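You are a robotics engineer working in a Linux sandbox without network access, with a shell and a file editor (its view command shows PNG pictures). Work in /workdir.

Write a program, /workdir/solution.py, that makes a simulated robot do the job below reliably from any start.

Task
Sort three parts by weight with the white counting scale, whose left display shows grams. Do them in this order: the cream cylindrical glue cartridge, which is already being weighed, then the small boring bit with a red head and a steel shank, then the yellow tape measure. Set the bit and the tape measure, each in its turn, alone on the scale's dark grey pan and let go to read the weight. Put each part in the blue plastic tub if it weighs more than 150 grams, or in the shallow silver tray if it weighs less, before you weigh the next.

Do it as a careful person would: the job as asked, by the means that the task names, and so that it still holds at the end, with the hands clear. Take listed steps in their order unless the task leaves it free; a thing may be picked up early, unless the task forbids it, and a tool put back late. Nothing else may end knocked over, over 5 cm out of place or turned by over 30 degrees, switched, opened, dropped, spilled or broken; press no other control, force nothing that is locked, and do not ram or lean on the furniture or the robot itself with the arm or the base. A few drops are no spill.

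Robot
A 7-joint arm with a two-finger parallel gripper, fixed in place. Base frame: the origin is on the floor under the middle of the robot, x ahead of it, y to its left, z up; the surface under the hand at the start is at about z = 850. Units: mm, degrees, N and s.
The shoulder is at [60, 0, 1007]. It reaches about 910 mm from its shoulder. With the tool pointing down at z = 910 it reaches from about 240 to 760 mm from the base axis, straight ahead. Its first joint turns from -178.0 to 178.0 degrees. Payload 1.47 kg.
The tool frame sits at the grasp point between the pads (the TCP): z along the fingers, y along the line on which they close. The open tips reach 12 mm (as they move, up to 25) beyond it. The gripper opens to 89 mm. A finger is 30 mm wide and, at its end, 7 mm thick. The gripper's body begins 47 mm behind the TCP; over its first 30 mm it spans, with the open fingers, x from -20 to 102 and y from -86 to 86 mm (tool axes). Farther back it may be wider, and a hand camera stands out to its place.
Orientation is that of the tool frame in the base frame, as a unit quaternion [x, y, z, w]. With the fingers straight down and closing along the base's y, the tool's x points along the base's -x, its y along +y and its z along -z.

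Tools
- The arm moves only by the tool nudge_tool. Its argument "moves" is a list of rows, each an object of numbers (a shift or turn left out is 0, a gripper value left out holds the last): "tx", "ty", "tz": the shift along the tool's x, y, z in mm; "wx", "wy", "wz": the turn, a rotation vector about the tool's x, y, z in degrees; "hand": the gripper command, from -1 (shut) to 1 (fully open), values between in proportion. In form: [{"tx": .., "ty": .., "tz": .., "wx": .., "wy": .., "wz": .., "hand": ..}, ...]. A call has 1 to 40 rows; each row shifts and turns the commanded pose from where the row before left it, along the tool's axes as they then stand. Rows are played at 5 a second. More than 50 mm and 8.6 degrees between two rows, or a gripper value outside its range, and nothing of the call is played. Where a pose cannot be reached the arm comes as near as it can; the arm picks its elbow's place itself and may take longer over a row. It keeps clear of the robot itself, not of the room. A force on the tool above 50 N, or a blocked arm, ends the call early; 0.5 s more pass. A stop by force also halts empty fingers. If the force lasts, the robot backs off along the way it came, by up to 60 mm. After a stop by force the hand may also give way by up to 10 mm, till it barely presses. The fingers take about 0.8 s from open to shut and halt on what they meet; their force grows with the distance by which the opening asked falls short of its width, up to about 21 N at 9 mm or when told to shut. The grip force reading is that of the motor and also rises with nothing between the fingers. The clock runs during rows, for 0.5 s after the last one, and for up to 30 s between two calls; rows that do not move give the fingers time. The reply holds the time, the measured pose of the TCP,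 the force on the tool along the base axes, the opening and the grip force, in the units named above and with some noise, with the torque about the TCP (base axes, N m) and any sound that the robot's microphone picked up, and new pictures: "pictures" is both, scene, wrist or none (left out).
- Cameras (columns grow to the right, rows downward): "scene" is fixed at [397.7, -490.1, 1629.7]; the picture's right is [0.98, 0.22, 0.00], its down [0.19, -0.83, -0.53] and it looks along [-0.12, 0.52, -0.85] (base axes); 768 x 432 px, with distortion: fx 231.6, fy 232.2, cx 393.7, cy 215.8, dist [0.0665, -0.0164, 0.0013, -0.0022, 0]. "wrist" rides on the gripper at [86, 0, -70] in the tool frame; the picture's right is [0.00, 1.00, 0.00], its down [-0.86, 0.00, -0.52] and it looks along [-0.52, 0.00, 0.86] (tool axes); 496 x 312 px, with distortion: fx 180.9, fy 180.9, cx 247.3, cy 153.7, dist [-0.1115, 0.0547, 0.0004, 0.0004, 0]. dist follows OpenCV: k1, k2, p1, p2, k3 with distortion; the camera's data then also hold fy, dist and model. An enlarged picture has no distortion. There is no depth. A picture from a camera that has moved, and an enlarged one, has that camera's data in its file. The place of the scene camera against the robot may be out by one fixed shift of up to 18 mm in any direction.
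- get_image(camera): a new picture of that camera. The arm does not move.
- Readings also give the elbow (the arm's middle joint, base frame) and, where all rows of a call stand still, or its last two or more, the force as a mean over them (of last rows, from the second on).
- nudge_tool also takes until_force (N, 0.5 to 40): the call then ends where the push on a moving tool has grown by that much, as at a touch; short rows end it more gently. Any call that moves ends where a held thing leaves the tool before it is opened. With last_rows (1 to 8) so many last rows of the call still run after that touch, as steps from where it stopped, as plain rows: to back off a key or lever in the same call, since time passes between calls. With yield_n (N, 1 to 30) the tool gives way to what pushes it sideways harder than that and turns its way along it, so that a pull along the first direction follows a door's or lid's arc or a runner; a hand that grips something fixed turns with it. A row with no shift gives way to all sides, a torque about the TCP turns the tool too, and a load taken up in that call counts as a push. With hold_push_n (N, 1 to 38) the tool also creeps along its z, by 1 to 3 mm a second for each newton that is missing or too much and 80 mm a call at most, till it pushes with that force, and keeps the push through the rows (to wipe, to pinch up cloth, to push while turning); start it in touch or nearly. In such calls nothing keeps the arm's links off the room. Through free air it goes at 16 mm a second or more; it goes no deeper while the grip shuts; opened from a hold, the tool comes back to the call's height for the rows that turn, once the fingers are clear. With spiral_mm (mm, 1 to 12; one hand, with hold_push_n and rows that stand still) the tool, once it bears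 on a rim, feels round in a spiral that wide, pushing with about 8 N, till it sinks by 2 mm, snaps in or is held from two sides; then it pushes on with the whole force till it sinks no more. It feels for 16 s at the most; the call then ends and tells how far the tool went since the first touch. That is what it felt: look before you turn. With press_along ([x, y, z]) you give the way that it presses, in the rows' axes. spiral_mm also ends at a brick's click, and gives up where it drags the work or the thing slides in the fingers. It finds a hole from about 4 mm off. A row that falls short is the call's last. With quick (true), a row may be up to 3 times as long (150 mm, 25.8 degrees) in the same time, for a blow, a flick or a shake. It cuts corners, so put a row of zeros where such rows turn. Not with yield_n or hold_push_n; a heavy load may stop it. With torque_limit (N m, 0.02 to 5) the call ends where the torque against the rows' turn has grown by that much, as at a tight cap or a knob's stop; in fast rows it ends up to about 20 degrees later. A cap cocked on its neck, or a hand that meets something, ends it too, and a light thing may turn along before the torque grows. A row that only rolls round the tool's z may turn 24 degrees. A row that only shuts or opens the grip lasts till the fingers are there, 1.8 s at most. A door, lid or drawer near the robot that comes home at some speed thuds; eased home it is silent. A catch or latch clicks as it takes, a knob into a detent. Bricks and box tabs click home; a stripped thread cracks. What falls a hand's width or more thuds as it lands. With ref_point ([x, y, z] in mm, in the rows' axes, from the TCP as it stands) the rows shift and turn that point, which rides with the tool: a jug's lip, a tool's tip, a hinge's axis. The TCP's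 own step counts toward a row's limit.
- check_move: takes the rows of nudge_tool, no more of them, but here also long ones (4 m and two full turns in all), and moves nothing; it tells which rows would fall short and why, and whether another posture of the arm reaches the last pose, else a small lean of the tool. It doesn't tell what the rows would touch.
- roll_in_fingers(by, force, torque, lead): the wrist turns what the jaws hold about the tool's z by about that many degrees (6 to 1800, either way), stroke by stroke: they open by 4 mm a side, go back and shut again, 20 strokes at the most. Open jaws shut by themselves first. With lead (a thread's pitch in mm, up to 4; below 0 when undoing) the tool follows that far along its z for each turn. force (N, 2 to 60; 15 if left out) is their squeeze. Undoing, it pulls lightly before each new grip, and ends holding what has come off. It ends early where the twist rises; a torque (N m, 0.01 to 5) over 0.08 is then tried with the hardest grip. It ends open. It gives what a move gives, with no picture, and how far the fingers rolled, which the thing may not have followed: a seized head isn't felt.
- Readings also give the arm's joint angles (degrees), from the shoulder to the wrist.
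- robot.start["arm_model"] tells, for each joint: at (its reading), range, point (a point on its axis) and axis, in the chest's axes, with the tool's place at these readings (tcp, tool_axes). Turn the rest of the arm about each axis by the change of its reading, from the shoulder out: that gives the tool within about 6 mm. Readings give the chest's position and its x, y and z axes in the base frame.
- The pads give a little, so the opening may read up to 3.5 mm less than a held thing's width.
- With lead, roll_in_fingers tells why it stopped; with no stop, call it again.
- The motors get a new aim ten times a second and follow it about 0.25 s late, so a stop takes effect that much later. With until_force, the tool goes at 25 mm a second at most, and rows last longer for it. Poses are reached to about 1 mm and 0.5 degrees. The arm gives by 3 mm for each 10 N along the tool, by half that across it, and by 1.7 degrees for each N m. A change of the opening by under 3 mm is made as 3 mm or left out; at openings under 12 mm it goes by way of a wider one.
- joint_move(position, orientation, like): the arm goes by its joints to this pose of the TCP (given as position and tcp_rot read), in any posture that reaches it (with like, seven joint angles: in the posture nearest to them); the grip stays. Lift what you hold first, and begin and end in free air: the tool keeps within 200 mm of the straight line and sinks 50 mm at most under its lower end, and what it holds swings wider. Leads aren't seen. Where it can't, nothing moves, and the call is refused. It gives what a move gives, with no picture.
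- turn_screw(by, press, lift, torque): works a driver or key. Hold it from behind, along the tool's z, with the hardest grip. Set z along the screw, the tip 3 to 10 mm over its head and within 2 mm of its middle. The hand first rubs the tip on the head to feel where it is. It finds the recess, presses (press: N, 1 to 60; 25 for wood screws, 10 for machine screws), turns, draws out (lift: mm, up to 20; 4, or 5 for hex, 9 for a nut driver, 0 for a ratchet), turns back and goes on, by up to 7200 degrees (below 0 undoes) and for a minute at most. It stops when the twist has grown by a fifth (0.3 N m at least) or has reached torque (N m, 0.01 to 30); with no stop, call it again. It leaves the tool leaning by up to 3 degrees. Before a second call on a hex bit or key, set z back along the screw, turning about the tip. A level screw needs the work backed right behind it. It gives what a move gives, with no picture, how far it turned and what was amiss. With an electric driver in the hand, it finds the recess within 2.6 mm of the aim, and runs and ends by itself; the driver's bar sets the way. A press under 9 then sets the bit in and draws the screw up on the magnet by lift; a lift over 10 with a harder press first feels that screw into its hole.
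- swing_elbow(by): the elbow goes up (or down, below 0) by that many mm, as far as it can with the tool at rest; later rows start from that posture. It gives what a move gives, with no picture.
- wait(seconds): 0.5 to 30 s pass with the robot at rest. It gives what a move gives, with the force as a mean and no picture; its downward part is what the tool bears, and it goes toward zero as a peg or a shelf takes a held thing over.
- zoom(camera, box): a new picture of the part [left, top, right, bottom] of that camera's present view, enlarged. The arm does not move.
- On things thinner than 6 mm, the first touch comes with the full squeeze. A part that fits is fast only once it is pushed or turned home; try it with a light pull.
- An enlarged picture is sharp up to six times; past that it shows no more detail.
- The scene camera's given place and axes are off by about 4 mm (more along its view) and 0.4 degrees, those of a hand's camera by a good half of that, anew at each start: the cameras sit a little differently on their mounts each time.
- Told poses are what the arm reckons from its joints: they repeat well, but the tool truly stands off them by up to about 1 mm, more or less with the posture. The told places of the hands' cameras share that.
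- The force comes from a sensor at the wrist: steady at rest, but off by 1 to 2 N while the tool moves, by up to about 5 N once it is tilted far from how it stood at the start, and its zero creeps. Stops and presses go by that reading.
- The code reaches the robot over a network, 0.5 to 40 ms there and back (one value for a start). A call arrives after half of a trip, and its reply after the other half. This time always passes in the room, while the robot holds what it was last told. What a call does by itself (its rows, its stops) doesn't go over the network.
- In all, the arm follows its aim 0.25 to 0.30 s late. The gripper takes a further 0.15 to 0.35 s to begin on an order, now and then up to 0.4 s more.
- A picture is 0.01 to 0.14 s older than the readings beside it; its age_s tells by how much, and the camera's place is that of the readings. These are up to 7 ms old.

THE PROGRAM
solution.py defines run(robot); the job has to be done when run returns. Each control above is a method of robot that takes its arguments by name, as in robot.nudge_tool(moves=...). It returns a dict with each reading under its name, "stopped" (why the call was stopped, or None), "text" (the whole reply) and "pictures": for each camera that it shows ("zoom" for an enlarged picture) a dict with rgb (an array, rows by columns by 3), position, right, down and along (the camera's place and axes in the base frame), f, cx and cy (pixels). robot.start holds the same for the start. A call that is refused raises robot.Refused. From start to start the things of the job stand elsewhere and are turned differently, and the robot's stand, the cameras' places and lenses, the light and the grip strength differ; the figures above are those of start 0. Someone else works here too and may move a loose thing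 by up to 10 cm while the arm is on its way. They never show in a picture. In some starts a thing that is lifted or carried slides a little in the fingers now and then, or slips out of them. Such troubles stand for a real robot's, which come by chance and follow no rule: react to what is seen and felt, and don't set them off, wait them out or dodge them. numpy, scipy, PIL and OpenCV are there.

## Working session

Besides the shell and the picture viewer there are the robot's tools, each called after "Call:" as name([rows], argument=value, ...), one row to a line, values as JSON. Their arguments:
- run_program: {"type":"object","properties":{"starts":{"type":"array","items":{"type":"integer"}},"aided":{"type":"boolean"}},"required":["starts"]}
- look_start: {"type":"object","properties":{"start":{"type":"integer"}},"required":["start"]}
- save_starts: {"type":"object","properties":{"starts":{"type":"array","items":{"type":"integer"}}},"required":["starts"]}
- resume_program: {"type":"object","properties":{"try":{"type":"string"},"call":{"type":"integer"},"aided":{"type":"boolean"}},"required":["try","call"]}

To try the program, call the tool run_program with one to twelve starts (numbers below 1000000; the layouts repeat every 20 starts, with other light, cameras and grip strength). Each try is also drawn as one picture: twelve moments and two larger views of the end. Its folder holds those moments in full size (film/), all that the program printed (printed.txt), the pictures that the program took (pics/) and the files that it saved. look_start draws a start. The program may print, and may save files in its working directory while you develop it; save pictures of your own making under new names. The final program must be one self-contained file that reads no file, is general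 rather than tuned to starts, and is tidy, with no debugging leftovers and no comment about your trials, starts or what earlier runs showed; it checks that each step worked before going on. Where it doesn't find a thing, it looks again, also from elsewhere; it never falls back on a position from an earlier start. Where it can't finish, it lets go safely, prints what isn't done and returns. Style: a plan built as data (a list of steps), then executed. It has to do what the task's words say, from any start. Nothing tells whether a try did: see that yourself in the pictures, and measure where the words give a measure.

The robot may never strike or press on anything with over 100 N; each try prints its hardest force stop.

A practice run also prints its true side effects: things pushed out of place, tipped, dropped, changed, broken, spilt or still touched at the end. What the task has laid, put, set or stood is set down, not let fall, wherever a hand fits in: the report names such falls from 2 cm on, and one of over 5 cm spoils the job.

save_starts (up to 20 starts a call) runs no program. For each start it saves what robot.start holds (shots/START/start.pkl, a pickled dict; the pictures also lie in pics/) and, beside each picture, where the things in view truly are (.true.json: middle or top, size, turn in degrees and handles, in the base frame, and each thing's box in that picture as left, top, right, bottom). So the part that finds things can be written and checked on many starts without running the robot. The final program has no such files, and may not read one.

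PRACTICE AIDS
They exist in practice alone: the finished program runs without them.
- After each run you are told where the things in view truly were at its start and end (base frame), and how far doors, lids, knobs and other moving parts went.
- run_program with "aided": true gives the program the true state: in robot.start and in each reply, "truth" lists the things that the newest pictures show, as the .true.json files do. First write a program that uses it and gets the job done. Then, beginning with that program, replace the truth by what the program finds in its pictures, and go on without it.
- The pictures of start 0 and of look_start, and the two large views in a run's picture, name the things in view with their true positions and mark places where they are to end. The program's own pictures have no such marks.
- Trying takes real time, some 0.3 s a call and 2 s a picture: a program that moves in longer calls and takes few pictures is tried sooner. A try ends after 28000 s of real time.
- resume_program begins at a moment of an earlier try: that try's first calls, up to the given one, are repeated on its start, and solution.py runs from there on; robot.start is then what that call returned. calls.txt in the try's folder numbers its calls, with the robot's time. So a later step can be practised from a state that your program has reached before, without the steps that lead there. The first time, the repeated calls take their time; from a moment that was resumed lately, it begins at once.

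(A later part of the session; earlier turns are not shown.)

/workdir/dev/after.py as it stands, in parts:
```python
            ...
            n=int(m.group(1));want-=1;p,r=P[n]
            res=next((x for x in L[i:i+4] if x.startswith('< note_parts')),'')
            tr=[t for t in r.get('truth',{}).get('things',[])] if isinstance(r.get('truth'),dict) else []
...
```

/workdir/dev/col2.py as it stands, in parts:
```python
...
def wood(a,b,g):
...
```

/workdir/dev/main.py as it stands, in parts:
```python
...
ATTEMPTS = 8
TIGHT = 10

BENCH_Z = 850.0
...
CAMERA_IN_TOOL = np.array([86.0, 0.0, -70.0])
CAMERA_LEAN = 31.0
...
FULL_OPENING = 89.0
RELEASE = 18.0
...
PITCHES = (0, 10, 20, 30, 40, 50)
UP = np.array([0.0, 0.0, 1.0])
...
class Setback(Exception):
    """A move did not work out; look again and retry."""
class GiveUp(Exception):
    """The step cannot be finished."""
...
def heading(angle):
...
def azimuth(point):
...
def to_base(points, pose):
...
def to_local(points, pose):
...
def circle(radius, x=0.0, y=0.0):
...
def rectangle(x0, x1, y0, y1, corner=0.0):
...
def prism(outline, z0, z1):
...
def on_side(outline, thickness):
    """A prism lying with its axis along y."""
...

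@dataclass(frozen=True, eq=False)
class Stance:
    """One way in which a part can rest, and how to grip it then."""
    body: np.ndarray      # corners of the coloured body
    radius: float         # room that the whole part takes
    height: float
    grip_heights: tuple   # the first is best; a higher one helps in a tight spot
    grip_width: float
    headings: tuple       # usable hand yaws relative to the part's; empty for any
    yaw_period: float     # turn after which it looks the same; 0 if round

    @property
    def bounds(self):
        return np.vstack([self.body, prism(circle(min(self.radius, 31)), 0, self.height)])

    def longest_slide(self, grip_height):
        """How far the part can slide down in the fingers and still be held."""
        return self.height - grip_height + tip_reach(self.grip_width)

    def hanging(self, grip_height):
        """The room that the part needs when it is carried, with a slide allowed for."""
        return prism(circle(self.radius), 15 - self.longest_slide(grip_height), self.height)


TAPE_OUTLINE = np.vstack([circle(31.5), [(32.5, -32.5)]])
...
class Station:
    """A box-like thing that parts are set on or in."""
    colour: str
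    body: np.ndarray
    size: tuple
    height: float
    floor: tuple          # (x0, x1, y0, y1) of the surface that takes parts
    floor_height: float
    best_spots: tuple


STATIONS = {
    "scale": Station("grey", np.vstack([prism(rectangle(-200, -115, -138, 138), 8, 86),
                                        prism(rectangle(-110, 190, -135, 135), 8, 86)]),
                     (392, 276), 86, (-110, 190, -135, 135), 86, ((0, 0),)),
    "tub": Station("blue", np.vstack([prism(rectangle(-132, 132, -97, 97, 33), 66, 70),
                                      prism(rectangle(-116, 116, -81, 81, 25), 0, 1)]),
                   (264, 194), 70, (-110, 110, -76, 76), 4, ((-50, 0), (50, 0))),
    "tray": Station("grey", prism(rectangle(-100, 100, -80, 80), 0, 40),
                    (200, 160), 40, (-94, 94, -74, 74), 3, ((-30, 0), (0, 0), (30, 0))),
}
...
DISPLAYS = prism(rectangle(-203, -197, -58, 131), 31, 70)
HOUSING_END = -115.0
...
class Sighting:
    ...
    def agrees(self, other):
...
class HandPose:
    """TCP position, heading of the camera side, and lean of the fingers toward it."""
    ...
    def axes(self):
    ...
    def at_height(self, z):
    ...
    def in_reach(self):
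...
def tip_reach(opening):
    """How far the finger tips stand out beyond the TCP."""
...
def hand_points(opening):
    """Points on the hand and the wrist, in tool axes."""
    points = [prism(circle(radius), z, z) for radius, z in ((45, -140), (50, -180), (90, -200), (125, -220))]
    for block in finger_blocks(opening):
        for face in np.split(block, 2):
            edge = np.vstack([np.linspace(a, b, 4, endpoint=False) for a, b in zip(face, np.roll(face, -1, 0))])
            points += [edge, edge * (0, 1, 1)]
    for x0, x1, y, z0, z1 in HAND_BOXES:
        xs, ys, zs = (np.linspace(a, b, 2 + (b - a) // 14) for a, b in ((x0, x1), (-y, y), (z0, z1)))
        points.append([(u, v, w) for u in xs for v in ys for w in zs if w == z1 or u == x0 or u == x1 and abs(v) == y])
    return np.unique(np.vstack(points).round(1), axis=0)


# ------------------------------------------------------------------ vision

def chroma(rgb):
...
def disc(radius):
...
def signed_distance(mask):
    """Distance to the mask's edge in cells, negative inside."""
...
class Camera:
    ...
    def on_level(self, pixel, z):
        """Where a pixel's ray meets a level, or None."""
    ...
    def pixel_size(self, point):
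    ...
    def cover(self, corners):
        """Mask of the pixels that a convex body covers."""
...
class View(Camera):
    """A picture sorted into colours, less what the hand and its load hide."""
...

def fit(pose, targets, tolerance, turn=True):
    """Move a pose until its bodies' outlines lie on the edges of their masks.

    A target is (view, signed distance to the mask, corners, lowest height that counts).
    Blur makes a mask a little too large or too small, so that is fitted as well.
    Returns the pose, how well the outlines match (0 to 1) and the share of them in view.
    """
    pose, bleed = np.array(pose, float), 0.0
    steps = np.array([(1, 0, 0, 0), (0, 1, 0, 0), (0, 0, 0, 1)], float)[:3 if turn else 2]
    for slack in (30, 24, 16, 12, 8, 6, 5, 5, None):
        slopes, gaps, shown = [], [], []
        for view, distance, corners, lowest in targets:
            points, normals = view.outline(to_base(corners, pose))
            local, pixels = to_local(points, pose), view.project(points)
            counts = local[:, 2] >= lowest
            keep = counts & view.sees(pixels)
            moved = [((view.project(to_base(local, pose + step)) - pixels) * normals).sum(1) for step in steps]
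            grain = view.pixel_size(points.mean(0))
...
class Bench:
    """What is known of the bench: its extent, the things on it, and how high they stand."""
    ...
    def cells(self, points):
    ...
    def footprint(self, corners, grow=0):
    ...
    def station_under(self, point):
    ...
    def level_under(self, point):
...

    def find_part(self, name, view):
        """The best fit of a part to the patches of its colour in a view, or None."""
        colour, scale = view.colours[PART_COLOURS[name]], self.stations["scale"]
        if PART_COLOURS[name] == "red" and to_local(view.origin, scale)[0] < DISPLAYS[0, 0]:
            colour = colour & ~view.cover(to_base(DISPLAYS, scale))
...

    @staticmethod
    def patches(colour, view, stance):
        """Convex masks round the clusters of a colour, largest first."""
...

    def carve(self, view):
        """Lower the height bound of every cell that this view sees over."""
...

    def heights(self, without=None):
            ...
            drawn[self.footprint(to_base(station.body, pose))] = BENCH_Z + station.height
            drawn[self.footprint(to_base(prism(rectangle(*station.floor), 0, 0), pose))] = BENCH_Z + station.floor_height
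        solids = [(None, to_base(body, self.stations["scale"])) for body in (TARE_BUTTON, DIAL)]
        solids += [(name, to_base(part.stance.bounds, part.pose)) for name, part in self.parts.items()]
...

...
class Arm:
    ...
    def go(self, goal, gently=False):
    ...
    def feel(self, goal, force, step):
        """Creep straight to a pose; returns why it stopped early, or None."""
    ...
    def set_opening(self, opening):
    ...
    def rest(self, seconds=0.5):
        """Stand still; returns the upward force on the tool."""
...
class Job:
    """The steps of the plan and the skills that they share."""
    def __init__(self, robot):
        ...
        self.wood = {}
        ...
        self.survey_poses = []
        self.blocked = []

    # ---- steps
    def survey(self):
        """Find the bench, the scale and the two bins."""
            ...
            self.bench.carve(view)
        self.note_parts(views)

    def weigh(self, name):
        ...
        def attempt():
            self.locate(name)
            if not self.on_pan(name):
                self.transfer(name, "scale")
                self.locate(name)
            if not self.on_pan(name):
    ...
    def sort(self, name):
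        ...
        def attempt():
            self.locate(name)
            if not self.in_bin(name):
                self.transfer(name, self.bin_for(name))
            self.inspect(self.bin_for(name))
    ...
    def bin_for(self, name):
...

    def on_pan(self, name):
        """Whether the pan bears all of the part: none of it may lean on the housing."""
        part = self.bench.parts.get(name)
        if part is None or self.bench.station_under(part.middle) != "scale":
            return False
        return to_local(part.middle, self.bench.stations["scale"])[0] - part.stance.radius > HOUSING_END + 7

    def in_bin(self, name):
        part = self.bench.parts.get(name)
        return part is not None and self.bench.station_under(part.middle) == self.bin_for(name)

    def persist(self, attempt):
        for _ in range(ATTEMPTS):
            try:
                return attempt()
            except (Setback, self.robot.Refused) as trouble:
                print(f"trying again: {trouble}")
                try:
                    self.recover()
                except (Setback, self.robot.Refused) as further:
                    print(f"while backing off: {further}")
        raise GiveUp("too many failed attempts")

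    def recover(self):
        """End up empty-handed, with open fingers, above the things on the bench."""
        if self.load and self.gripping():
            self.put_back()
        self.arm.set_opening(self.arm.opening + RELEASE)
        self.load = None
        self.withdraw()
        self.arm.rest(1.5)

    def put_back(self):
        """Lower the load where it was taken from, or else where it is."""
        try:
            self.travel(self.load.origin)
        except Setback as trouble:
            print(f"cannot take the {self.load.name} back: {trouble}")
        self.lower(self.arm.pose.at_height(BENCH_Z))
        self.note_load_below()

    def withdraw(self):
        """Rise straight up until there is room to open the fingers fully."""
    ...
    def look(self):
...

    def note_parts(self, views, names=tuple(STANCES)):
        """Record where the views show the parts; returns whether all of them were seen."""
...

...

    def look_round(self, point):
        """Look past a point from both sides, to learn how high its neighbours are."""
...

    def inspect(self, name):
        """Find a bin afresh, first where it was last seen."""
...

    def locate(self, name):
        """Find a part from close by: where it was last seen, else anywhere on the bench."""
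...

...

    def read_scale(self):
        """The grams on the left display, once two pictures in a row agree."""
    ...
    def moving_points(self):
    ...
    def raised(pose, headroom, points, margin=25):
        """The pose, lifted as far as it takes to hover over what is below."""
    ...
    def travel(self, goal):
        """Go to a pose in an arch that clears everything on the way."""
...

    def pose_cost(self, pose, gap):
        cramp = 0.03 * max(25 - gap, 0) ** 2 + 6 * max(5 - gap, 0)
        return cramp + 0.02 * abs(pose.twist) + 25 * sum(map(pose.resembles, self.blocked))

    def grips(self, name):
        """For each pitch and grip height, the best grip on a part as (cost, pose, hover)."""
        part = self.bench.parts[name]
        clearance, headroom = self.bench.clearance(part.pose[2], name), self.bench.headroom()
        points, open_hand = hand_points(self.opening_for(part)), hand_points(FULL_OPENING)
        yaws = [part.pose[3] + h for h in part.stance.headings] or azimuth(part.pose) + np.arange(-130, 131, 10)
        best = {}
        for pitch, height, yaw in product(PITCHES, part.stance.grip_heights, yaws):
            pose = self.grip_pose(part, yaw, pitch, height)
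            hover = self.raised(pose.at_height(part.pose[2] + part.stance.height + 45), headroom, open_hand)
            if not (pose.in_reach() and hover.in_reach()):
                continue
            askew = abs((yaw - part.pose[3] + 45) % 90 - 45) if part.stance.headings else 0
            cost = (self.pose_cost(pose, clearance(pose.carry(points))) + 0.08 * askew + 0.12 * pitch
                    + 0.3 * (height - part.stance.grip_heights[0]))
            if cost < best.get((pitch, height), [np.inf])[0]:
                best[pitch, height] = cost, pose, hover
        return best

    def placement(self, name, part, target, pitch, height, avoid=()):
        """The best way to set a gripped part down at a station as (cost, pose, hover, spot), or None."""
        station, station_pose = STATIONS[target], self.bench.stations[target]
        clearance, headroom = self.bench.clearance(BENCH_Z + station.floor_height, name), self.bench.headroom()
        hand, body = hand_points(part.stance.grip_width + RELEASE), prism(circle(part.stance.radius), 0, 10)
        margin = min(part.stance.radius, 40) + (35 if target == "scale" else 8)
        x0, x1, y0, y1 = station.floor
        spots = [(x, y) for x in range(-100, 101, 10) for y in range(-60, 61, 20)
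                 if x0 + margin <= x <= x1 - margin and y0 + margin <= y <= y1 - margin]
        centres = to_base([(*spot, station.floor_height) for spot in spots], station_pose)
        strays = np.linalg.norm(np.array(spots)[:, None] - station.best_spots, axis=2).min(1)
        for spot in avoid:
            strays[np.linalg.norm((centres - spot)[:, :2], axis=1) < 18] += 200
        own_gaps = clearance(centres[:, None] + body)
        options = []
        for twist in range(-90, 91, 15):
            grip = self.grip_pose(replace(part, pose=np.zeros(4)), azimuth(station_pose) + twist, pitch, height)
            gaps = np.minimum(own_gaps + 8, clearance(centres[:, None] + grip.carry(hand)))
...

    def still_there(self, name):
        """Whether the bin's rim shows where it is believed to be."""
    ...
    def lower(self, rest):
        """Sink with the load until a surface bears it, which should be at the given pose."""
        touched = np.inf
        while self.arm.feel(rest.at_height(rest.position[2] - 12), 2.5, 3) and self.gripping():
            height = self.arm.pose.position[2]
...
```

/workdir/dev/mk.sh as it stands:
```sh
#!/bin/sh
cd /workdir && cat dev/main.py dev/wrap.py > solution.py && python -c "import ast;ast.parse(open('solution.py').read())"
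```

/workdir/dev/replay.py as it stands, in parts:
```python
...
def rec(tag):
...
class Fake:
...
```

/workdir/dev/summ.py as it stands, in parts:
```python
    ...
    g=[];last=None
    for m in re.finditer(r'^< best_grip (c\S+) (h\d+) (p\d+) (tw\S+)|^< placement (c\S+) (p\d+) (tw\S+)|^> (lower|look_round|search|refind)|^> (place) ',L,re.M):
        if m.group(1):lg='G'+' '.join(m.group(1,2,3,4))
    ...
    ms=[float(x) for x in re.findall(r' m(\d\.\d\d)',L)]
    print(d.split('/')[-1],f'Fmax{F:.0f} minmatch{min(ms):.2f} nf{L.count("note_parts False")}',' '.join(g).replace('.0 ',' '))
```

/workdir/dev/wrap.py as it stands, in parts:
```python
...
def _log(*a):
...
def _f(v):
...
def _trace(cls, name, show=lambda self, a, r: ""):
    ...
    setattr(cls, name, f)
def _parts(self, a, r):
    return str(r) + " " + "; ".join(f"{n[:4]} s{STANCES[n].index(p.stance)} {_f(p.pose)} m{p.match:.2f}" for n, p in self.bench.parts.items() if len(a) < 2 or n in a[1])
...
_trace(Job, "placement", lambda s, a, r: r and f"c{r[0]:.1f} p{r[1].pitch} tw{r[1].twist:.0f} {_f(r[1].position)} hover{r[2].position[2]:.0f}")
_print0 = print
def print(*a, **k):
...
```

View /tmp/a.png

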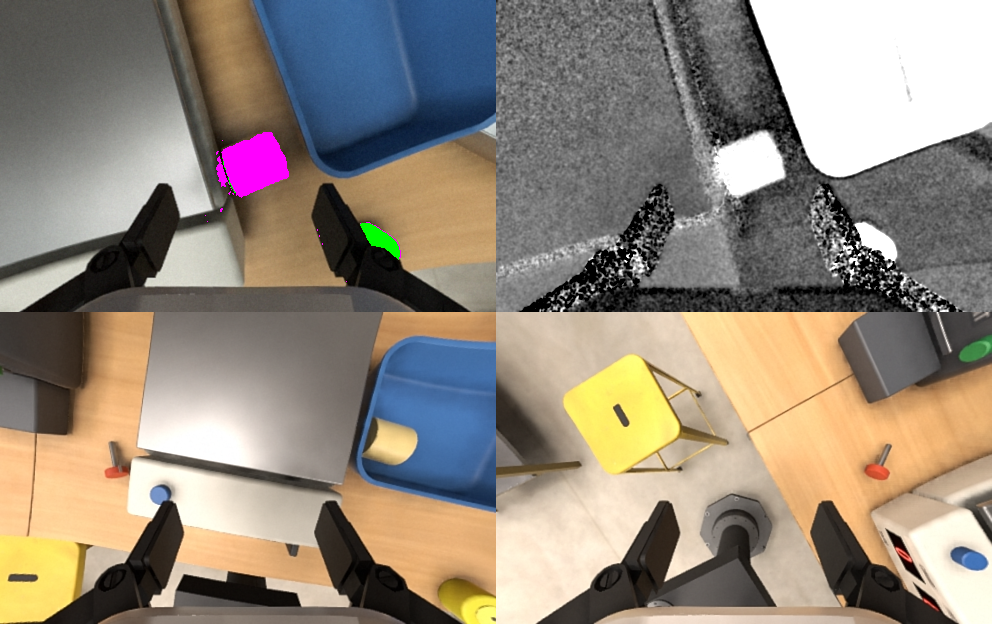

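```bash
cd /workdir/dev; grep -c "still_there False" ../runs/01[0-3]*/log.txt | grep -v ':0'; cp main.py main_v2.py; python - <<'E'
s=open('main.py').read()
def rep(a,b,n=1):
    global s
    assert s.count(a)==n,(s.count(a),a)
    s=s.replace(a,b)
def between(a,b,new):
    global s
    assert s.count(a)==1 and s.count(b)==1,(a,b,s.count(a),s.count(b))
    s=s[:s.index(a)]+new+s[s.index(b):]
rep('''TIGHT = 10
''','''TIGHT = 10            # a grip that costs more than this calls for a look round
SURE = 0.8            # an outline that matches this well leaves no doubt
''')
between('''@dataclass(frozen=True, eq=False)
class Stance:''','''@dataclass(frozen=True, eq=False)
class Station:''','''@dataclass(frozen=True)
class Hold:
    """One way to take a part between the pads."""
    height: float         # of the contact over the surface
    width: float
    headings: tuple = ()  # usable hand yaws relative to the part's; empty for any
    penalty: float = 0
    depth: float = 0      # of the contact beyond the TCP
    shift: float = 0      # of the pads, sideways
    spare: float = 28     # the fingers open this much wider than the part

    @property
    def opening(self):
        return min(self.width + self.spare, FULL_OPENING)

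    def variants(self):
        """This hold, and less comfortable forms of it for tight spots."""
        return [replace(self, shift=shift, spare=self.spare - less, penalty=self.penalty + abs(shift) + less / 2)
                for shift, less in product((0, -7, 7), (0, 14))]

    def pose(self, foot, yaw, pitch):
        """The hand round a part that stands at a point, drawn back until its tips clear the surface."""
        (across, _, along), lean = HandPose(foot, yaw, pitch).axes, np.radians(pitch)
        offset = UP * self.height + across * self.shift - along * self.depth
        room = offset[2] - tip_reach(self.width) * np.cos(lean) - 15 * np.sin(lean) - 3.5
        return HandPose(foot + offset + along * min(room, 0) / np.cos(lean), yaw, pitch)


@dataclass(frozen=True, eq=False)
class Stance:
    """One way in which a part can rest, and how to grip it then."""
    body: np.ndarray      # corners of the coloured body
    radius: float         # room that the whole part takes
    height: float
    yaw_period: float     # turn after which it looks the same; 0 if round
    holds: tuple

    @property
    def bounds(self):
        return np.vstack([self.body, prism(circle(min(self.radius, 31)), 0, self.height)])

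    def longest_slide(self, hold):
        """How far the part can slide down in the fingers and still be held."""
        return self.height - hold.height - hold.depth + tip_reach(hold.width)

    def hanging(self, hold):
        """The room that the part needs when it is carried, with a slide allowed for."""
        return prism(circle(self.radius), min(15 - self.longest_slide(hold), -15), self.height)


def around(sides, most):
    return tuple(side + off for side in sides for off in range(-most, most + 1, 12))


TAPE_OUTLINE = np.vstack([circle(31.5), [(32.5, -32.5)]])
ENDS, FLANKS = (0, 180), (90, 270)
PART_COLOURS = {"glue cartridge": "cream", "boring bit": "red", "tape measure": "yellow"}
# Each part upright, and fallen on its side.
STANCES = {
    "glue cartridge": (
        Stance(prism(circle(31), 0, 60), 31, 60, 0, (Hold(38, 62), Hold(48, 62, penalty=3))),
        Stance(on_side(circle(31), 60), 43, 62, 180, (Hold(34, 61, around(ENDS + FLANKS, 24)),
                                                      Hold(34, 61, around(ENDS + FLANKS, 24), 5, depth=10)))),
    "boring bit": (
        Stance(prism(circle(17.5), 0, 10), 18, 62, 0, (Hold(46, 10), Hold(60, 10, penalty=4))),
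        Stance(on_side(circle(17.5), 12), 50, 35, 180, (Hold(17, 35, around(FLANKS, 12)),
                                                        Hold(30, 10, around(ENDS, 24), 10, depth=18)))),
    "tape measure": (
        Stance(prism(TAPE_OUTLINE, 1, 32), 44, 34, 360, (Hold(18, 65, around(ENDS + FLANKS, 12) + (135, 315)),
                                                         Hold(22, 65, around(ENDS + FLANKS, 24), 12, depth=12))),
        Stance(on_side(TAPE_OUTLINE, 32), 40, 64, 360, (Hold(42, 33, around(ENDS, 24)),
                                                        Hold(34, 65, around(FLANKS, 24), 4, depth=6)))),
}


''')
rep('''    floor_height: float
    best_spots: tuple
''','''    floor_height: float
    flare: float          # how far the walls lean out
    best_spots: tuple
''')
rep("(-110, 190, -135, 135), 86, ((0, 0),))","(-110, 190, -135, 135), 86, 0, ((0, 0),))")
rep("(-110, 110, -76, 76), 4, (","(-110, 110, -76, 76), 4, 12, (")
rep("(-94, 94, -74, 74), 3, (","(-94, 94, -74, 74), 3, 0, (")
rep('''@dataclass
class Load:
    """A part in the fingers."""
    name: str
    part: Sighting        # as it stood before
    grip_height: float
    width: float
    body: np.ndarray      # corners of the room that it needs, in tool axes
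    origin: "HandPose"    # hover over where it stood
''','''@dataclass
class Visit:
    """How the hand comes to a spot, to take a part or to leave one."""
    cost: float
    hold: Hold
    spot: np.ndarray
    pose: "HandPose"
    hover: "HandPose"


@dataclass
class Load:
    """A part in the fingers."""
    name: str
    part: Sighting        # as it stood before
    grip: Visit
    width: float

    @property
    def body(self):
        """Corners of the room that it needs, in tool axes."""
        corners = self.grip.spot + self.part.stance.hanging(self.grip.hold)
        return (corners - self.grip.pose.position) @ self.grip.pose.axes.T
''')
# fit
rep("def fit(pose, targets, tolerance, turn=True):","def fit(pose, targets, tolerance, free=(0, 1, 3)):")
rep('''    """Move a pose until its bodies' outlines lie on the edges of their masks.
''','''    """Vary the free entries of a pose until its bodies' outlines lie on the edges of their masks.
''')
rep("    steps = np.array([(1, 0, 0, 0), (0, 1, 0, 0), (0, 0, 0, 1)], float)[:3 if turn else 2]\n","    steps = np.eye(4)[list(free)]\n")
between('''    def find_part(self, name, view):''','''    def carve(self, view):''','''    def find_part(self, name, views):
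        """The best fit of a part to the patches of its colour, or None.

        In one view it has to rest on a known surface; several views also tell its height.
        """
        found = [(view, list(self.patches(name, view))) for view in views]
        masks = [(view, signed_distance(np.any(patches, axis=0))) for view, patches in found if patches]
        stereo, sightings = len(masks) > 1, []
        for rank, stance in enumerate(STANCES[name]):
            targets = [(view, distance, stance.body, -1) for view, distance in masks]
            free = [0, 1] + [2] * stereo + [3] * (stance.yaw_period > 0)
            for guess in (g for view, patches in found for patch in patches for g in self.guesses(stance, patch, view)):
                pose, match, shown = fit(guess, targets, 1, free)
                if stereo:
                    level = self.level_under(pose[:3])
                    plausible = match > 0.35 and pose[2] > level - 25
                    pose[2] = pose[2] if pose[2] > level + 8 else level
                else:
                    foot = to_base(prism(circle(12), 0, 0), pose)
                    plausible = match > 0.6 and any(abs(self.level_under(point) - pose[2]) < 10 for point in foot)
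                if plausible and shown > 0.6:
                    sightings.append(Sighting(stance, pose, match * shown ** 0.25 - 0.06 * rank))
        return best_of(sightings)

    def patches(self, name, view):
        """Convex masks round the clusters of a part's colour, largest first."""
        colour, scale = view.colours[PART_COLOURS[name]], self.stations["scale"]
        if PART_COLOURS[name] == "red" and to_local(view.origin, scale)[0] < DISPLAYS[0, 0]:
            colour = colour & ~view.cover(to_base(DISPLAYS, scale))
        if PART_COLOURS[name] == "cream":
            # In the shade cream looks like wood, but no wood shows in front of a station.
            covers = [view.cover(to_base(STATIONS[n].body * (0.93, 0.93, 1), p)) for n, p in self.stations.items()]
            colour = colour | (view.colours["tan"] & np.any(covers, axis=0))
        width = np.ptp(STANCES[name][0].body[:, 1]) * view.focal[0] / max(view.origin[2] - BENCH_Z, 100)
        solid = cv2.morphologyEx((colour & view.open).astype(np.uint8), cv2.MORPH_OPEN, disc(int(width / 16)))
        _, labels, stats, _ = cv2.connectedComponentsWithStats(cv2.dilate(solid, disc(1 + int(width / 6))))
        for label in 1 + np.argsort(-stats[1:, cv2.CC_STAT_AREA])[:8]:
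            points = cv2.findNonZero(solid * (labels == label))
            if len(points) >= 12:
                patch = cv2.fillConvexPoly(np.zeros_like(solid), cv2.convexHull(points), 1)
                if any(self.guesses(stance, patch, view) for stance in STANCES[name]):
                    yield patch

    def guesses(self, stance, patch, view):
        """Rough poses, on the bench or as high as the pan, in which a part would give this patch."""
        pixel, poses = cv2.findNonZero(patch)[:, 0].mean(0), []
        for level in (BENCH_Z, BENCH_Z + STATIONS["scale"].floor_height):
            spot = view.on_level(pixel, level + stance.body[:, 2].mean())
            if spot is None or not self.top[self.cells(spot)]:
                continue
            if abs(self.level_under(spot) - level) < 10:
                level = self.level_under(spot)
            area = view.cover(to_base(stance.body, np.array([*spot[:2], level, 0]))).sum()
            if 0.3 * area < patch.sum() < 2.5 * area:
                poses += [(*spot[:2], level, yaw) for yaw in range(0, max(stance.yaw_period, 1), 45)]
        return poses

''')
rep('''@dataclass
class Visit:''','''def best_of(sightings):
    return max(filter(None, sightings), key=lambda sighting: sighting.match, default=None)


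@dataclass
class Visit:''')
rep("    yaw_period: float     # turn","    yaw_period: int       # turn")
rep('''            drawn[self.footprint(to_base(prism(rectangle(*station.floor), 0, 0), pose))] = BENCH_Z + station.floor_height
''','''            for share in (2 / 3, 1 / 3, 0):
                ring = rectangle(*np.add(station.floor, share * station.flare * np.array([-1, 1, -1, 1])))
                level = station.floor_height + share * (station.height - station.floor_height)
                drawn[self.footprint(to_base(prism(ring, 0, 0), pose))] = BENCH_Z + level
''')
# job
rep('''        self.blocked = []
''','''        self.blocked = []     # hand poses that met something
        self.fallen = set()   # parts that were not set down where they are
''')
rep("        self.note_parts(views)\n","        for name in STANCES:\n            self.note_part(name, views)\n")
rep('''            self.locate(name)
            if not self.on_pan(name):
                self.transfer(name, "scale")
''','''            self.locate(name)
            if not self.on_pan(name) or name in self.fallen:
                self.transfer(name, "scale")
''')
rep('''            if not self.in_bin(name):
                self.transfer(''','''            if not self.in_bin(name) or name in self.fallen:
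                self.transfer(''')
between('''    def on_pan(self, name):''','''    def recover(self):''','''    def on_pan(self, name):
        """Whether the pan bears all of the part: none of it may lean on the housing."""
        part = self.bench.parts[name]
        front = to_local(part.middle, self.bench.stations["scale"])[0] - part.stance.radius
        return self.bench.station_under(part.middle) == "scale" and front > HOUSING_END + 7

    def in_bin(self, name):
        part = self.bench.parts[name]
        return self.bench.station_under(part.middle) == self.bin_for(name) and part.pose[2] < BENCH_Z + 35

    def persist(self, attempt):
        for left in reversed(range(ATTEMPTS)):
            try:
                return attempt()
            except (Setback, self.robot.Refused) as trouble:
                print(f"trying again: {trouble}")
            try:
                self.recover()
                hand = self.arm.pose.position
                for name in ("tub", "tray"):
                    if np.linalg.norm((self.bench.stations[name][:3] - hand)[:2]) < 220:
                        self.inspect(name)
            except (Setback, self.robot.Refused) as trouble:
                print(f"while backing off: {trouble}")
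            if left == 1 and self.fallen:
                print("not set down again after its fall: " + ", ".join(self.fallen))
                self.fallen.clear()
        raise GiveUp("too many failed attempts")

''')
rep("self.travel(self.load.origin)","self.travel(self.load.grip.hover)")
between('''    def note_parts(self''','''    def look_round(self''','''    def note_part(self, name, views):
        """Record where a part shows best in any one of the views; returns whether it shows at all."""
        sighting = best_of(self.bench.find_part(name, [view]) for view in views)
        if sighting:
            self.bench.parts[name] = sighting
        return sighting is not None

    def viewpoints(self, point, distance):
        """Hand poses that look at a point, first from above and then aslant."""
        headroom, points = self.bench.headroom(), self.moving_points()
        for twist, wanted in ((0, 25), (0, 55), (60, 45), (-60, 45)):
            for pitch in sorted(range(5, 70, 10), key=lambda p: abs(p - wanted - 1)):
                pose = HandPose(point, azimuth(point) + twist, pitch)
                slant = np.radians(pitch - CAMERA_LEAN + 10)
                camera = point - distance * (np.sin(slant) * heading(pose.yaw) - np.cos(slant) * UP)
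                pose = self.raised(replace(pose, position=camera - CAMERA_IN_TOOL @ pose.axes), headroom, points)
                if pose.in_reach():
                    yield pose
                    break

''')
between('''    def locate(self, name):''','''    def read_scale(self):''','''    def locate(self, name, enough=0.55):
        """Find a part from close by: where it was last seen, else anywhere on the bench."""
        best = self.examine(name, enough) if name in self.bench.parts else None
        for _ in range(2):
            if (best is None or best.match < 0.45) and self.search(name):
                best = best_of([best, self.examine(name, enough)])
        if best is None:
            raise Setback(f"the {name} is not to be seen")
        self.bench.parts[name] = best
        return best

    def examine(self, name, enough):
        """Look at a part's place from more and more sides, until its outline matches well enough."""
        views, sighting = [], None
        for pose in self.viewpoints(self.bench.parts[name].middle, 210):
            self.travel(pose)
            views.append(self.look())
            sighting = self.bench.find_part(name, views)
            if sighting and sighting.match > enough:
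                break
        return sighting if sighting and views[0].pixel_size(sighting.middle) < 1.8 else None

    def search(self, name):
        """Look over the bench and into the bins until a part shows."""
        if self.note_part(name, [self.look()]):
            return True
        scene = View(self.robot.get_image(camera="scene")["pictures"]["scene"], self.wood["scene"])
        if self.note_part(name, [scene]):
            return True
        over_stations = [pose for station in self.bench.stations.values()
                         for pose in self.viewpoints(station[:3], 380)]
        for pose in self.survey_poses + over_stations:
            self.travel(pose)
            if self.note_part(name, [self.look()]):
                return True
        return False

''')
between('''    @staticmethod
    def grip_pose(''','''    def still_there(self, name):''','''    def pose_cost(self, pose, gap):
        cramp = 0.03 * max(25 - gap, 0) ** 2 + 6 * max(5 - gap, 0)
        return cramp + 0.02 * abs(pose.twist) + 25 * sum(map(pose.resembles, self.blocked))

    def best_grip(self, name, target):
        """The grip that best suits both the part's place and the target."""
        part = self.bench.parts[name]
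        clearance, headroom = self.bench.clearance(part.pose[2], name), self.bench.headroom()
        open_hand, foot = hand_points(FULL_OPENING), part.pose[:3]
        ways = [(hold.penalty + 0.12 * pitch, hold, pitch)
                for plain in part.stance.holds for hold in plain.variants() for pitch in PITCHES]
        best, best_total = None, np.inf
        for penalty, hold, pitch in sorted(ways, key=lambda way: way[0]):
            if penalty >= best_total:
                break
            points, grips = closing_points(hold), []
            for yaw in [part.pose[3] + h for h in hold.headings] or azimuth(foot) + np.arange(-130, 131, 10):
                pose = hold.pose(foot, yaw, pitch)
                hover = self.raised(pose.at_height(foot[2] + part.stance.height + 45), headroom, open_hand)
                if pose.in_reach() and hover.in_reach():
                    askew = abs((yaw - part.pose[3] + 45) % 90 - 45) if hold.headings else 0
                    cost = penalty + 0.08 * askew + self.pose_cost(pose, clearance(pose.carry(points)))
                    grips.append(Visit(cost, hold, foot, pose, hover))
            grip = min(grips, key=lambda visit: visit.cost, default=None)
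            landing = grip and grip.cost < best_total and self.best_landing(name, part.stance, grip, target)
            if landing and grip.cost + landing.cost < best_total:
                best, best_total = grip, grip.cost + landing.cost
        if best is None:
            raise Setback(f"the {name} is out of reach")
        return best

    def best_landing(self, name, stance, grip, target, avoid=()):
        """The best way to set a gripped part down at a station, or None."""
        station, station_pose, hold = STATIONS[target], self.bench.stations[target], grip.hold
        clearance, headroom = self.bench.clearance(BENCH_Z + station.floor_height, name), self.bench.headroom()
        hand, body = hand_points(hold.width + RELEASE), prism(circle(stance.radius), 0, 10)
        margin = min(stance.radius, 40) + (35 if target == "scale" else 8)
        x0, x1, y0, y1 = station.floor
        grid = [(x, y) for x in range(-100, 101, 10) for y in range(-60, 61, 20)
                if x0 + margin <= x <= x1 - margin and y0 + margin <= y <= y1 - margin]
        spots = to_base([(*point, station.floor_height) for point in grid], station_pose)
        strays = np.linalg.norm(np.array(grid)[:, None] - station.best_spots, axis=2).min(1)
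        for spot in avoid:
            strays[np.linalg.norm(spots - spot, axis=1) < 18] += 200
        own_gaps = clearance(spots[:, None] + body)
        options = []
        for twist in range(-90, 91, 15):
            local = hold.pose(np.zeros(3), azimuth(station_pose) + twist, grip.pose.pitch)
            gaps = np.minimum(own_gaps + 8, clearance(spots[:, None] + local.carry(hand)))
            for spot, gap, stray in zip(spots, gaps, strays):
                pose = replace(local, position=local.position + spot)
                options.append((self.pose_cost(pose, gap) + 0.1 * stray, spot, pose))
        for cost, spot, pose in sorted(options, key=lambda option: option[0]):
            if pose.in_reach():
                points = np.vstack([hand, (spot + stance.hanging(hold) - pose.position) @ pose.axes.T])
                over_rim = pose.at_height(pose.position[2] + station.height - station.floor_height + 30)
                hover = self.raised(over_rim, headroom, points)
                if hover.in_reach():
                    return Visit(cost, hold, spot, pose, hover)
        return None

    # ---- handling

    def transfer(self, name, target):
        """Move a located part to a station without tilting it."""
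        self.pick(name, self.approach(name, target))
        self.place(target)

    def approach(self, name, target):
        """Choose a grip, hover over the part, and see that this is still as it was found."""
        part = self.bench.parts[name]
        if part.match < SURE:
            part = self.locate(name, SURE)
        for _ in range(4):
            grip = self.best_grip(name, target)
            if grip.cost > TIGHT:
                self.look_round(part.middle)
                grip = self.best_grip(name, target)
            self.travel(grip.hover)
            seen = self.bench.find_part(name, [self.look()])
            if not (seen and seen.agrees(part)):
                # It has been moved, or something hides it from here.
                seen = self.locate(name, SURE)
                if not seen.agrees(part):
                    part = seen
                    continue
                self.travel(grip.hover)
            self.bench.parts[name] = best_of([part, seen])
            foot = self.bench.parts[name].pose[:3]
            pose = grip.hold.pose(foot, grip.pose.yaw, grip.pose.pitch)
            return Visit(grip.cost, grip.hold, foot, pose, pose.at_height(grip.hover.position[2]))
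        raise Setback(f"the {name} does not stay put")

    def pick(self, name, grip):
        """Go down round a part, grip it and lift it."""
        part = self.bench.parts[name]
        self.arm.set_opening(grip.hold.opening)
        self.arm.go(grip.hover, gently=True)
        self.blocked.append(grip.pose)
        if self.arm.feel(grip.pose, 5, 5) and self.arm.pose.position[2] > grip.pose.position[2] + 4:
            raise Setback("the fingers met something on the way down")
        self.arm.set_opening(0)
        # A part that lies askew turns in the fingers, to a width that is less certain.
        if self.arm.opening < 6 or abs(self.arm.opening - grip.hold.width) > (6 if part.match > SURE else 27):
            raise Setback(f"the fingers closed to {self.arm.opening} mm")
        self.load = Load(name, self.bench.parts.pop(name), grip, self.arm.opening)
        self.blocked.pop()
        self.carry(self.arm.go, grip.hover, gently=True)
        source = self.bench.station_under(grip.spot)
        if source in ("tub", "tray") and not self.still_there(source):
            self.blocked.append(grip.pose)
            raise Setback(f"the {source} came along")
        self.blocked.clear()

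    def gripping(self):
        return self.arm.opening > 5 and abs(self.arm.opening - self.load.width) < 7

    def note_load_below(self):
        below = self.arm.pose.position
        pose = np.array([*below[:2], self.bench.level_under(below), 0])
        self.bench.parts[self.load.name] = replace(self.load.part, pose=pose)

    def carry(self, move, *arguments, **options):
        """Make a move with the load; if that is lost, note where it will have fallen."""
        try:
            move(*arguments, **options)
        finally:
            if not self.gripping():
                self.note_load_below()
                self.fallen.add(self.load.name)
                self.load = None
        if self.load is None:
            raise Setback("the part slipped out")

    def place(self, target):
        """Carry the load to a station, make sure that this still stands there, and set it down."""
        name, part, grip = self.load.name, self.load.part, self.load.grip
        tried, previous = [], 0.0
        for _ in range(ATTEMPTS):
            landing = self.best_landing(name, part.stance, grip, target, tried)
            if landing is None:
                raise Setback(f"the {target} is out of reach")
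            self.carry(self.travel, landing.hover)
            if target != "scale" and not self.still_there(target):
                self.carry(self.refind, target, grip.pose.pitch)
                continue
            self.carry(self.lower, landing.pose)
            # An early touch is an obstacle, unless it recurs elsewhere: then the part has slid down.
            shortfall = self.arm.pose.position[2] - landing.pose.position[2]
            slid = shortfall < max(part.stance.longest_slide(grip.hold), 40) + 6 and abs(shortfall - previous) < 4
            if shortfall < 14 or slid:
                break
            previous = shortfall
            tried.append(landing.spot)
            self.blocked.append(landing.pose)
            self.carry(self.arm.go, landing.hover, gently=True)
        else:
            raise Setback(f"the {name} cannot be set down")
        self.arm.set_opening(self.load.width + RELEASE)
        self.bench.parts[name] = replace(part, pose=np.append(landing.spot, part.pose[3] + landing.pose.yaw - grip.pose.yaw))
        self.load = None
        self.fallen.discard(name)
        self.blocked.clear()
        self.withdraw()

''')
rep("rest.at_height(rest.position[2] - 12), 2.5, 3)","rest.at_height(rest.position[2] - 25), 2.5, 3)")
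rep('''# ------------------------------------------------------------------ vision
''','''def closing_points(hold):
    """Points on the open hand and in the room that its pads sweep as they close."""
    ys = np.linspace(-hold.opening / 2, hold.opening / 2, 15)
    return np.vstack([hand_points(hold.opening), [(x, y, tip_reach(hold.width)) for x in (-15, 0, 15) for y in ys]])


# ------------------------------------------------------------------ vision
''')
rep("    return np.unique(np.vstack(points).round(1), axis=0)\n\n\ndef closing","    return np.unique(np.vstack(points).round(1), axis=0)\n\n\ndef closing")
open('main.py','w').write(s)
w=open('wrap.py').read()
a=w.index("def _parts(self");b=w.index("_print0 = print")
w=w[:a]+'''def _sight(n, p):
    return f"{n[:4]} s{STANCES[n].index(p.stance)} {_f(p.pose)} m{p.match:.2f}" if p else f"{n[:4]} None"
for _n in ("weigh", "sort", "confirm", "finish", "recover", "locate", "search", "inspect", "place", "refind", "lower", "look_round", "put_back", "approach", "pick"):
    _trace(Job, _n)
_fp0 = Bench.find_part
def _fp(self, name, views):
    r = _fp0(self, name, views)
    if _REC[-1]["n"] > 11: _log(f"< seen v{len(views)} {_sight(name, r)}")
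    return r
Bench.find_part = _fp
_trace(Job, "read_scale", lambda s, a, r: str(r))
_trace(Job, "still_there", lambda s, a, r: str(r))
_trace(Job, "survey", lambda s, a, r: f"mount {_f(s.mount)} " + " ".join(f"{n} {_f(p)}" for n, p in s.bench.stations.items()) + " ".join(_sight(n, p) for n, p in s.bench.parts.items()))
_trace(Job, "best_grip", lambda s, a, r: f"c{r.cost:.1f} h{r.hold.height}/{r.hold.width}{'s' if r.hold.shift else ''}{'n' if r.hold.spare < 28 else ''} p{r.pose.pitch} tw{r.pose.twist:.0f} yaw{r.pose.yaw:.0f} hover{r.hover.position[2]:.0f}")
_bl0 = Job.best_landing
def _bl(self, *a):
    r = _bl0(self, *a)
    if self.load and r: _log(f"< placement c{r.cost:.1f} p{r.pose.pitch} tw{r.pose.twist:.0f} {_f(r.pose.position)} hover{r.hover.position[2]:.0f}")
    return r
Job.best_landing = _bl
'''+w[b:]
open('wrap.py','w').write(w)
t=open('summ.py').read().replace('(h\\d+)','(h\\S+)').replace('note_parts False',' None').replace("lower|look_round|search|refind","lower|look_round|search|refind|put_back")
open('summ.py','w').write(t)
t=open('after.py').read().replace("< note_parts","< seen").replace("[13:70]","[7:70]");open('after.py','w').write(t)
E
cat > t_a.py <<'E'
from replay import *
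import time
for tag,upto,name,tg in (('012_start52',11,'boring bit','scale'),('012_start45',11,'tape measure','scale'),('012_start49',11,'glue cartridge','tub'),('012_start58',11,'boring bit','tray')):
    J=M.Job(Fake(rec(tag),upto));t=time.time();J.survey();t1=time.time();g=J.best_grip(name,tg)
    print(tag,{k:(v.pose,round(v.match,2)) for k,v in J.bench.parts.items()},round(t1-t,1),round(time.time()-t1,1),g.cost,g.hold,g.pose.pitch)
E
python t_a.py
```

```text
../runs/011_start9/log.txt:1
../runs/013_start59/log.txt:64
012_start52 {'glue cartridge': (array([651.4, 250.2, 936. ,   0. ]), np.float64(0.93)), 'boring bit': (array([572.7, 398.9, 850. ,   0. ]), np.float64(0.97)), 'tape measure': (array([ 432.5, -224.1,  850. ,  102.8]), np.float64(0.97))} 4.8 2.7 57.869998931884766 Hold(height=60, width=10, headings=(), penalty=18.0, depth=0, shift=-7, spare=14) 50
012_start45 {'glue cartridge': (array([541.7, 112.7, 936. ,   0. ]), np.float64(0.96)), 'boring bit': (array([427.4, 454.9, 850. ,   0. ]), np.float64(0.97)), 'tape measure': (array([335.3,  -0.1, 850. , 302.7]), np.float64(0.95))} 5.2 1.8 12.654732465271964 Hold(height=22, width=65, headings=(-24, -12, 0, 12, 24, 156, 168, 180, 192, 204, 66, 78, 90, 102, 114, 246, 258, 270, 282, 294), penalty=12.0, depth=12, shift=0, spare=28) 0
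012_start49 {'glue cartridge': (array([737. ,  20.4, 936. ,   0. ]), np.float64(0.94)), 'boring bit': (array([410.8, 123. , 850. ,   0. ]), np.float64(0.96)), 'tape measure': (array([411.6, -52.4, 850. ,  13.3]), np.float64(0.96))} 5.3 0.5 1.2 Hold(height=38, width=62, headings=(), penalty=0.0, depth=0, shift=0, spare=28) 10
012_start58 {'glue cartridge': (array([736.7, 191.2, 936. ,   0. ]), np.float64(0.95)), 'boring bit': (array([419.5, 501.9, 850. ,   0. ]), np.float64(0.95)), 'tape measure': (array([ 419. , -211. ,  850. ,   87.4]), np.float64(0.96))} 5.6 1.1 3.5999999999999996 Hold(height=46, width=10, headings=(), penalty=0.0, depth=0, shift=0, spare=28) 30
```

```bash
cd /workdir/dev; python - <<'E'
s=open('main.py').read()
def rep(a,b,n=1):
    global s
    assert s.count(a)==n,(s.count(a),a)
    s=s.replace(a,b)
rep("around(ENDS + FLANKS, 24), 12, depth=12)","around(ENDS + FLANKS, 24), 22, depth=12)")
rep('''            self.put_back()
        self.arm.set_opening(self.arm.opening + RELEASE)
        self.load = None
''','''            self.put_back()
        if self.load:
            self.end_carry()
        self.arm.set_opening(self.arm.opening + RELEASE)
''')
rep('''        self.lower(self.arm.pose.at_height(BENCH_Z))
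        self.note_load_below()
''','''        self.lower(self.arm.pose.at_height(BENCH_Z))
''')
rep('''    def note_load_below(self):
        below = self.arm.pose.position
        pose = np.array([*below[:2], self.bench.level_under(below), 0])
        self.bench.parts[self.load.name] = replace(self.load.part, pose=pose)
''','''    def end_carry(self):
        """Note that the load is somewhere under the hand, and whether it fell there."""
        below = self.arm.pose.position
        pose = np.array([*below[:2], self.bench.level_under(below), 0])
        self.bench.parts[self.load.name] = replace(self.load.part, pose=pose)
        if not self.gripping():
            self.fallen.add(self.load.name)
        self.load = None
''')
rep('''                self.note_load_below()
                self.fallen.add(self.load.name)
                self.load = None
''','''                self.end_carry()
''')
rep('''"""Make a move with the load; if that is lost, note where it will have fallen."""''','''"""Make a move with the load, and check that it is still held."""''')
open('main.py','w').write(s)
E
./mk.sh; cat drop.py >> ../solution.py
```

```text
(no output)
```

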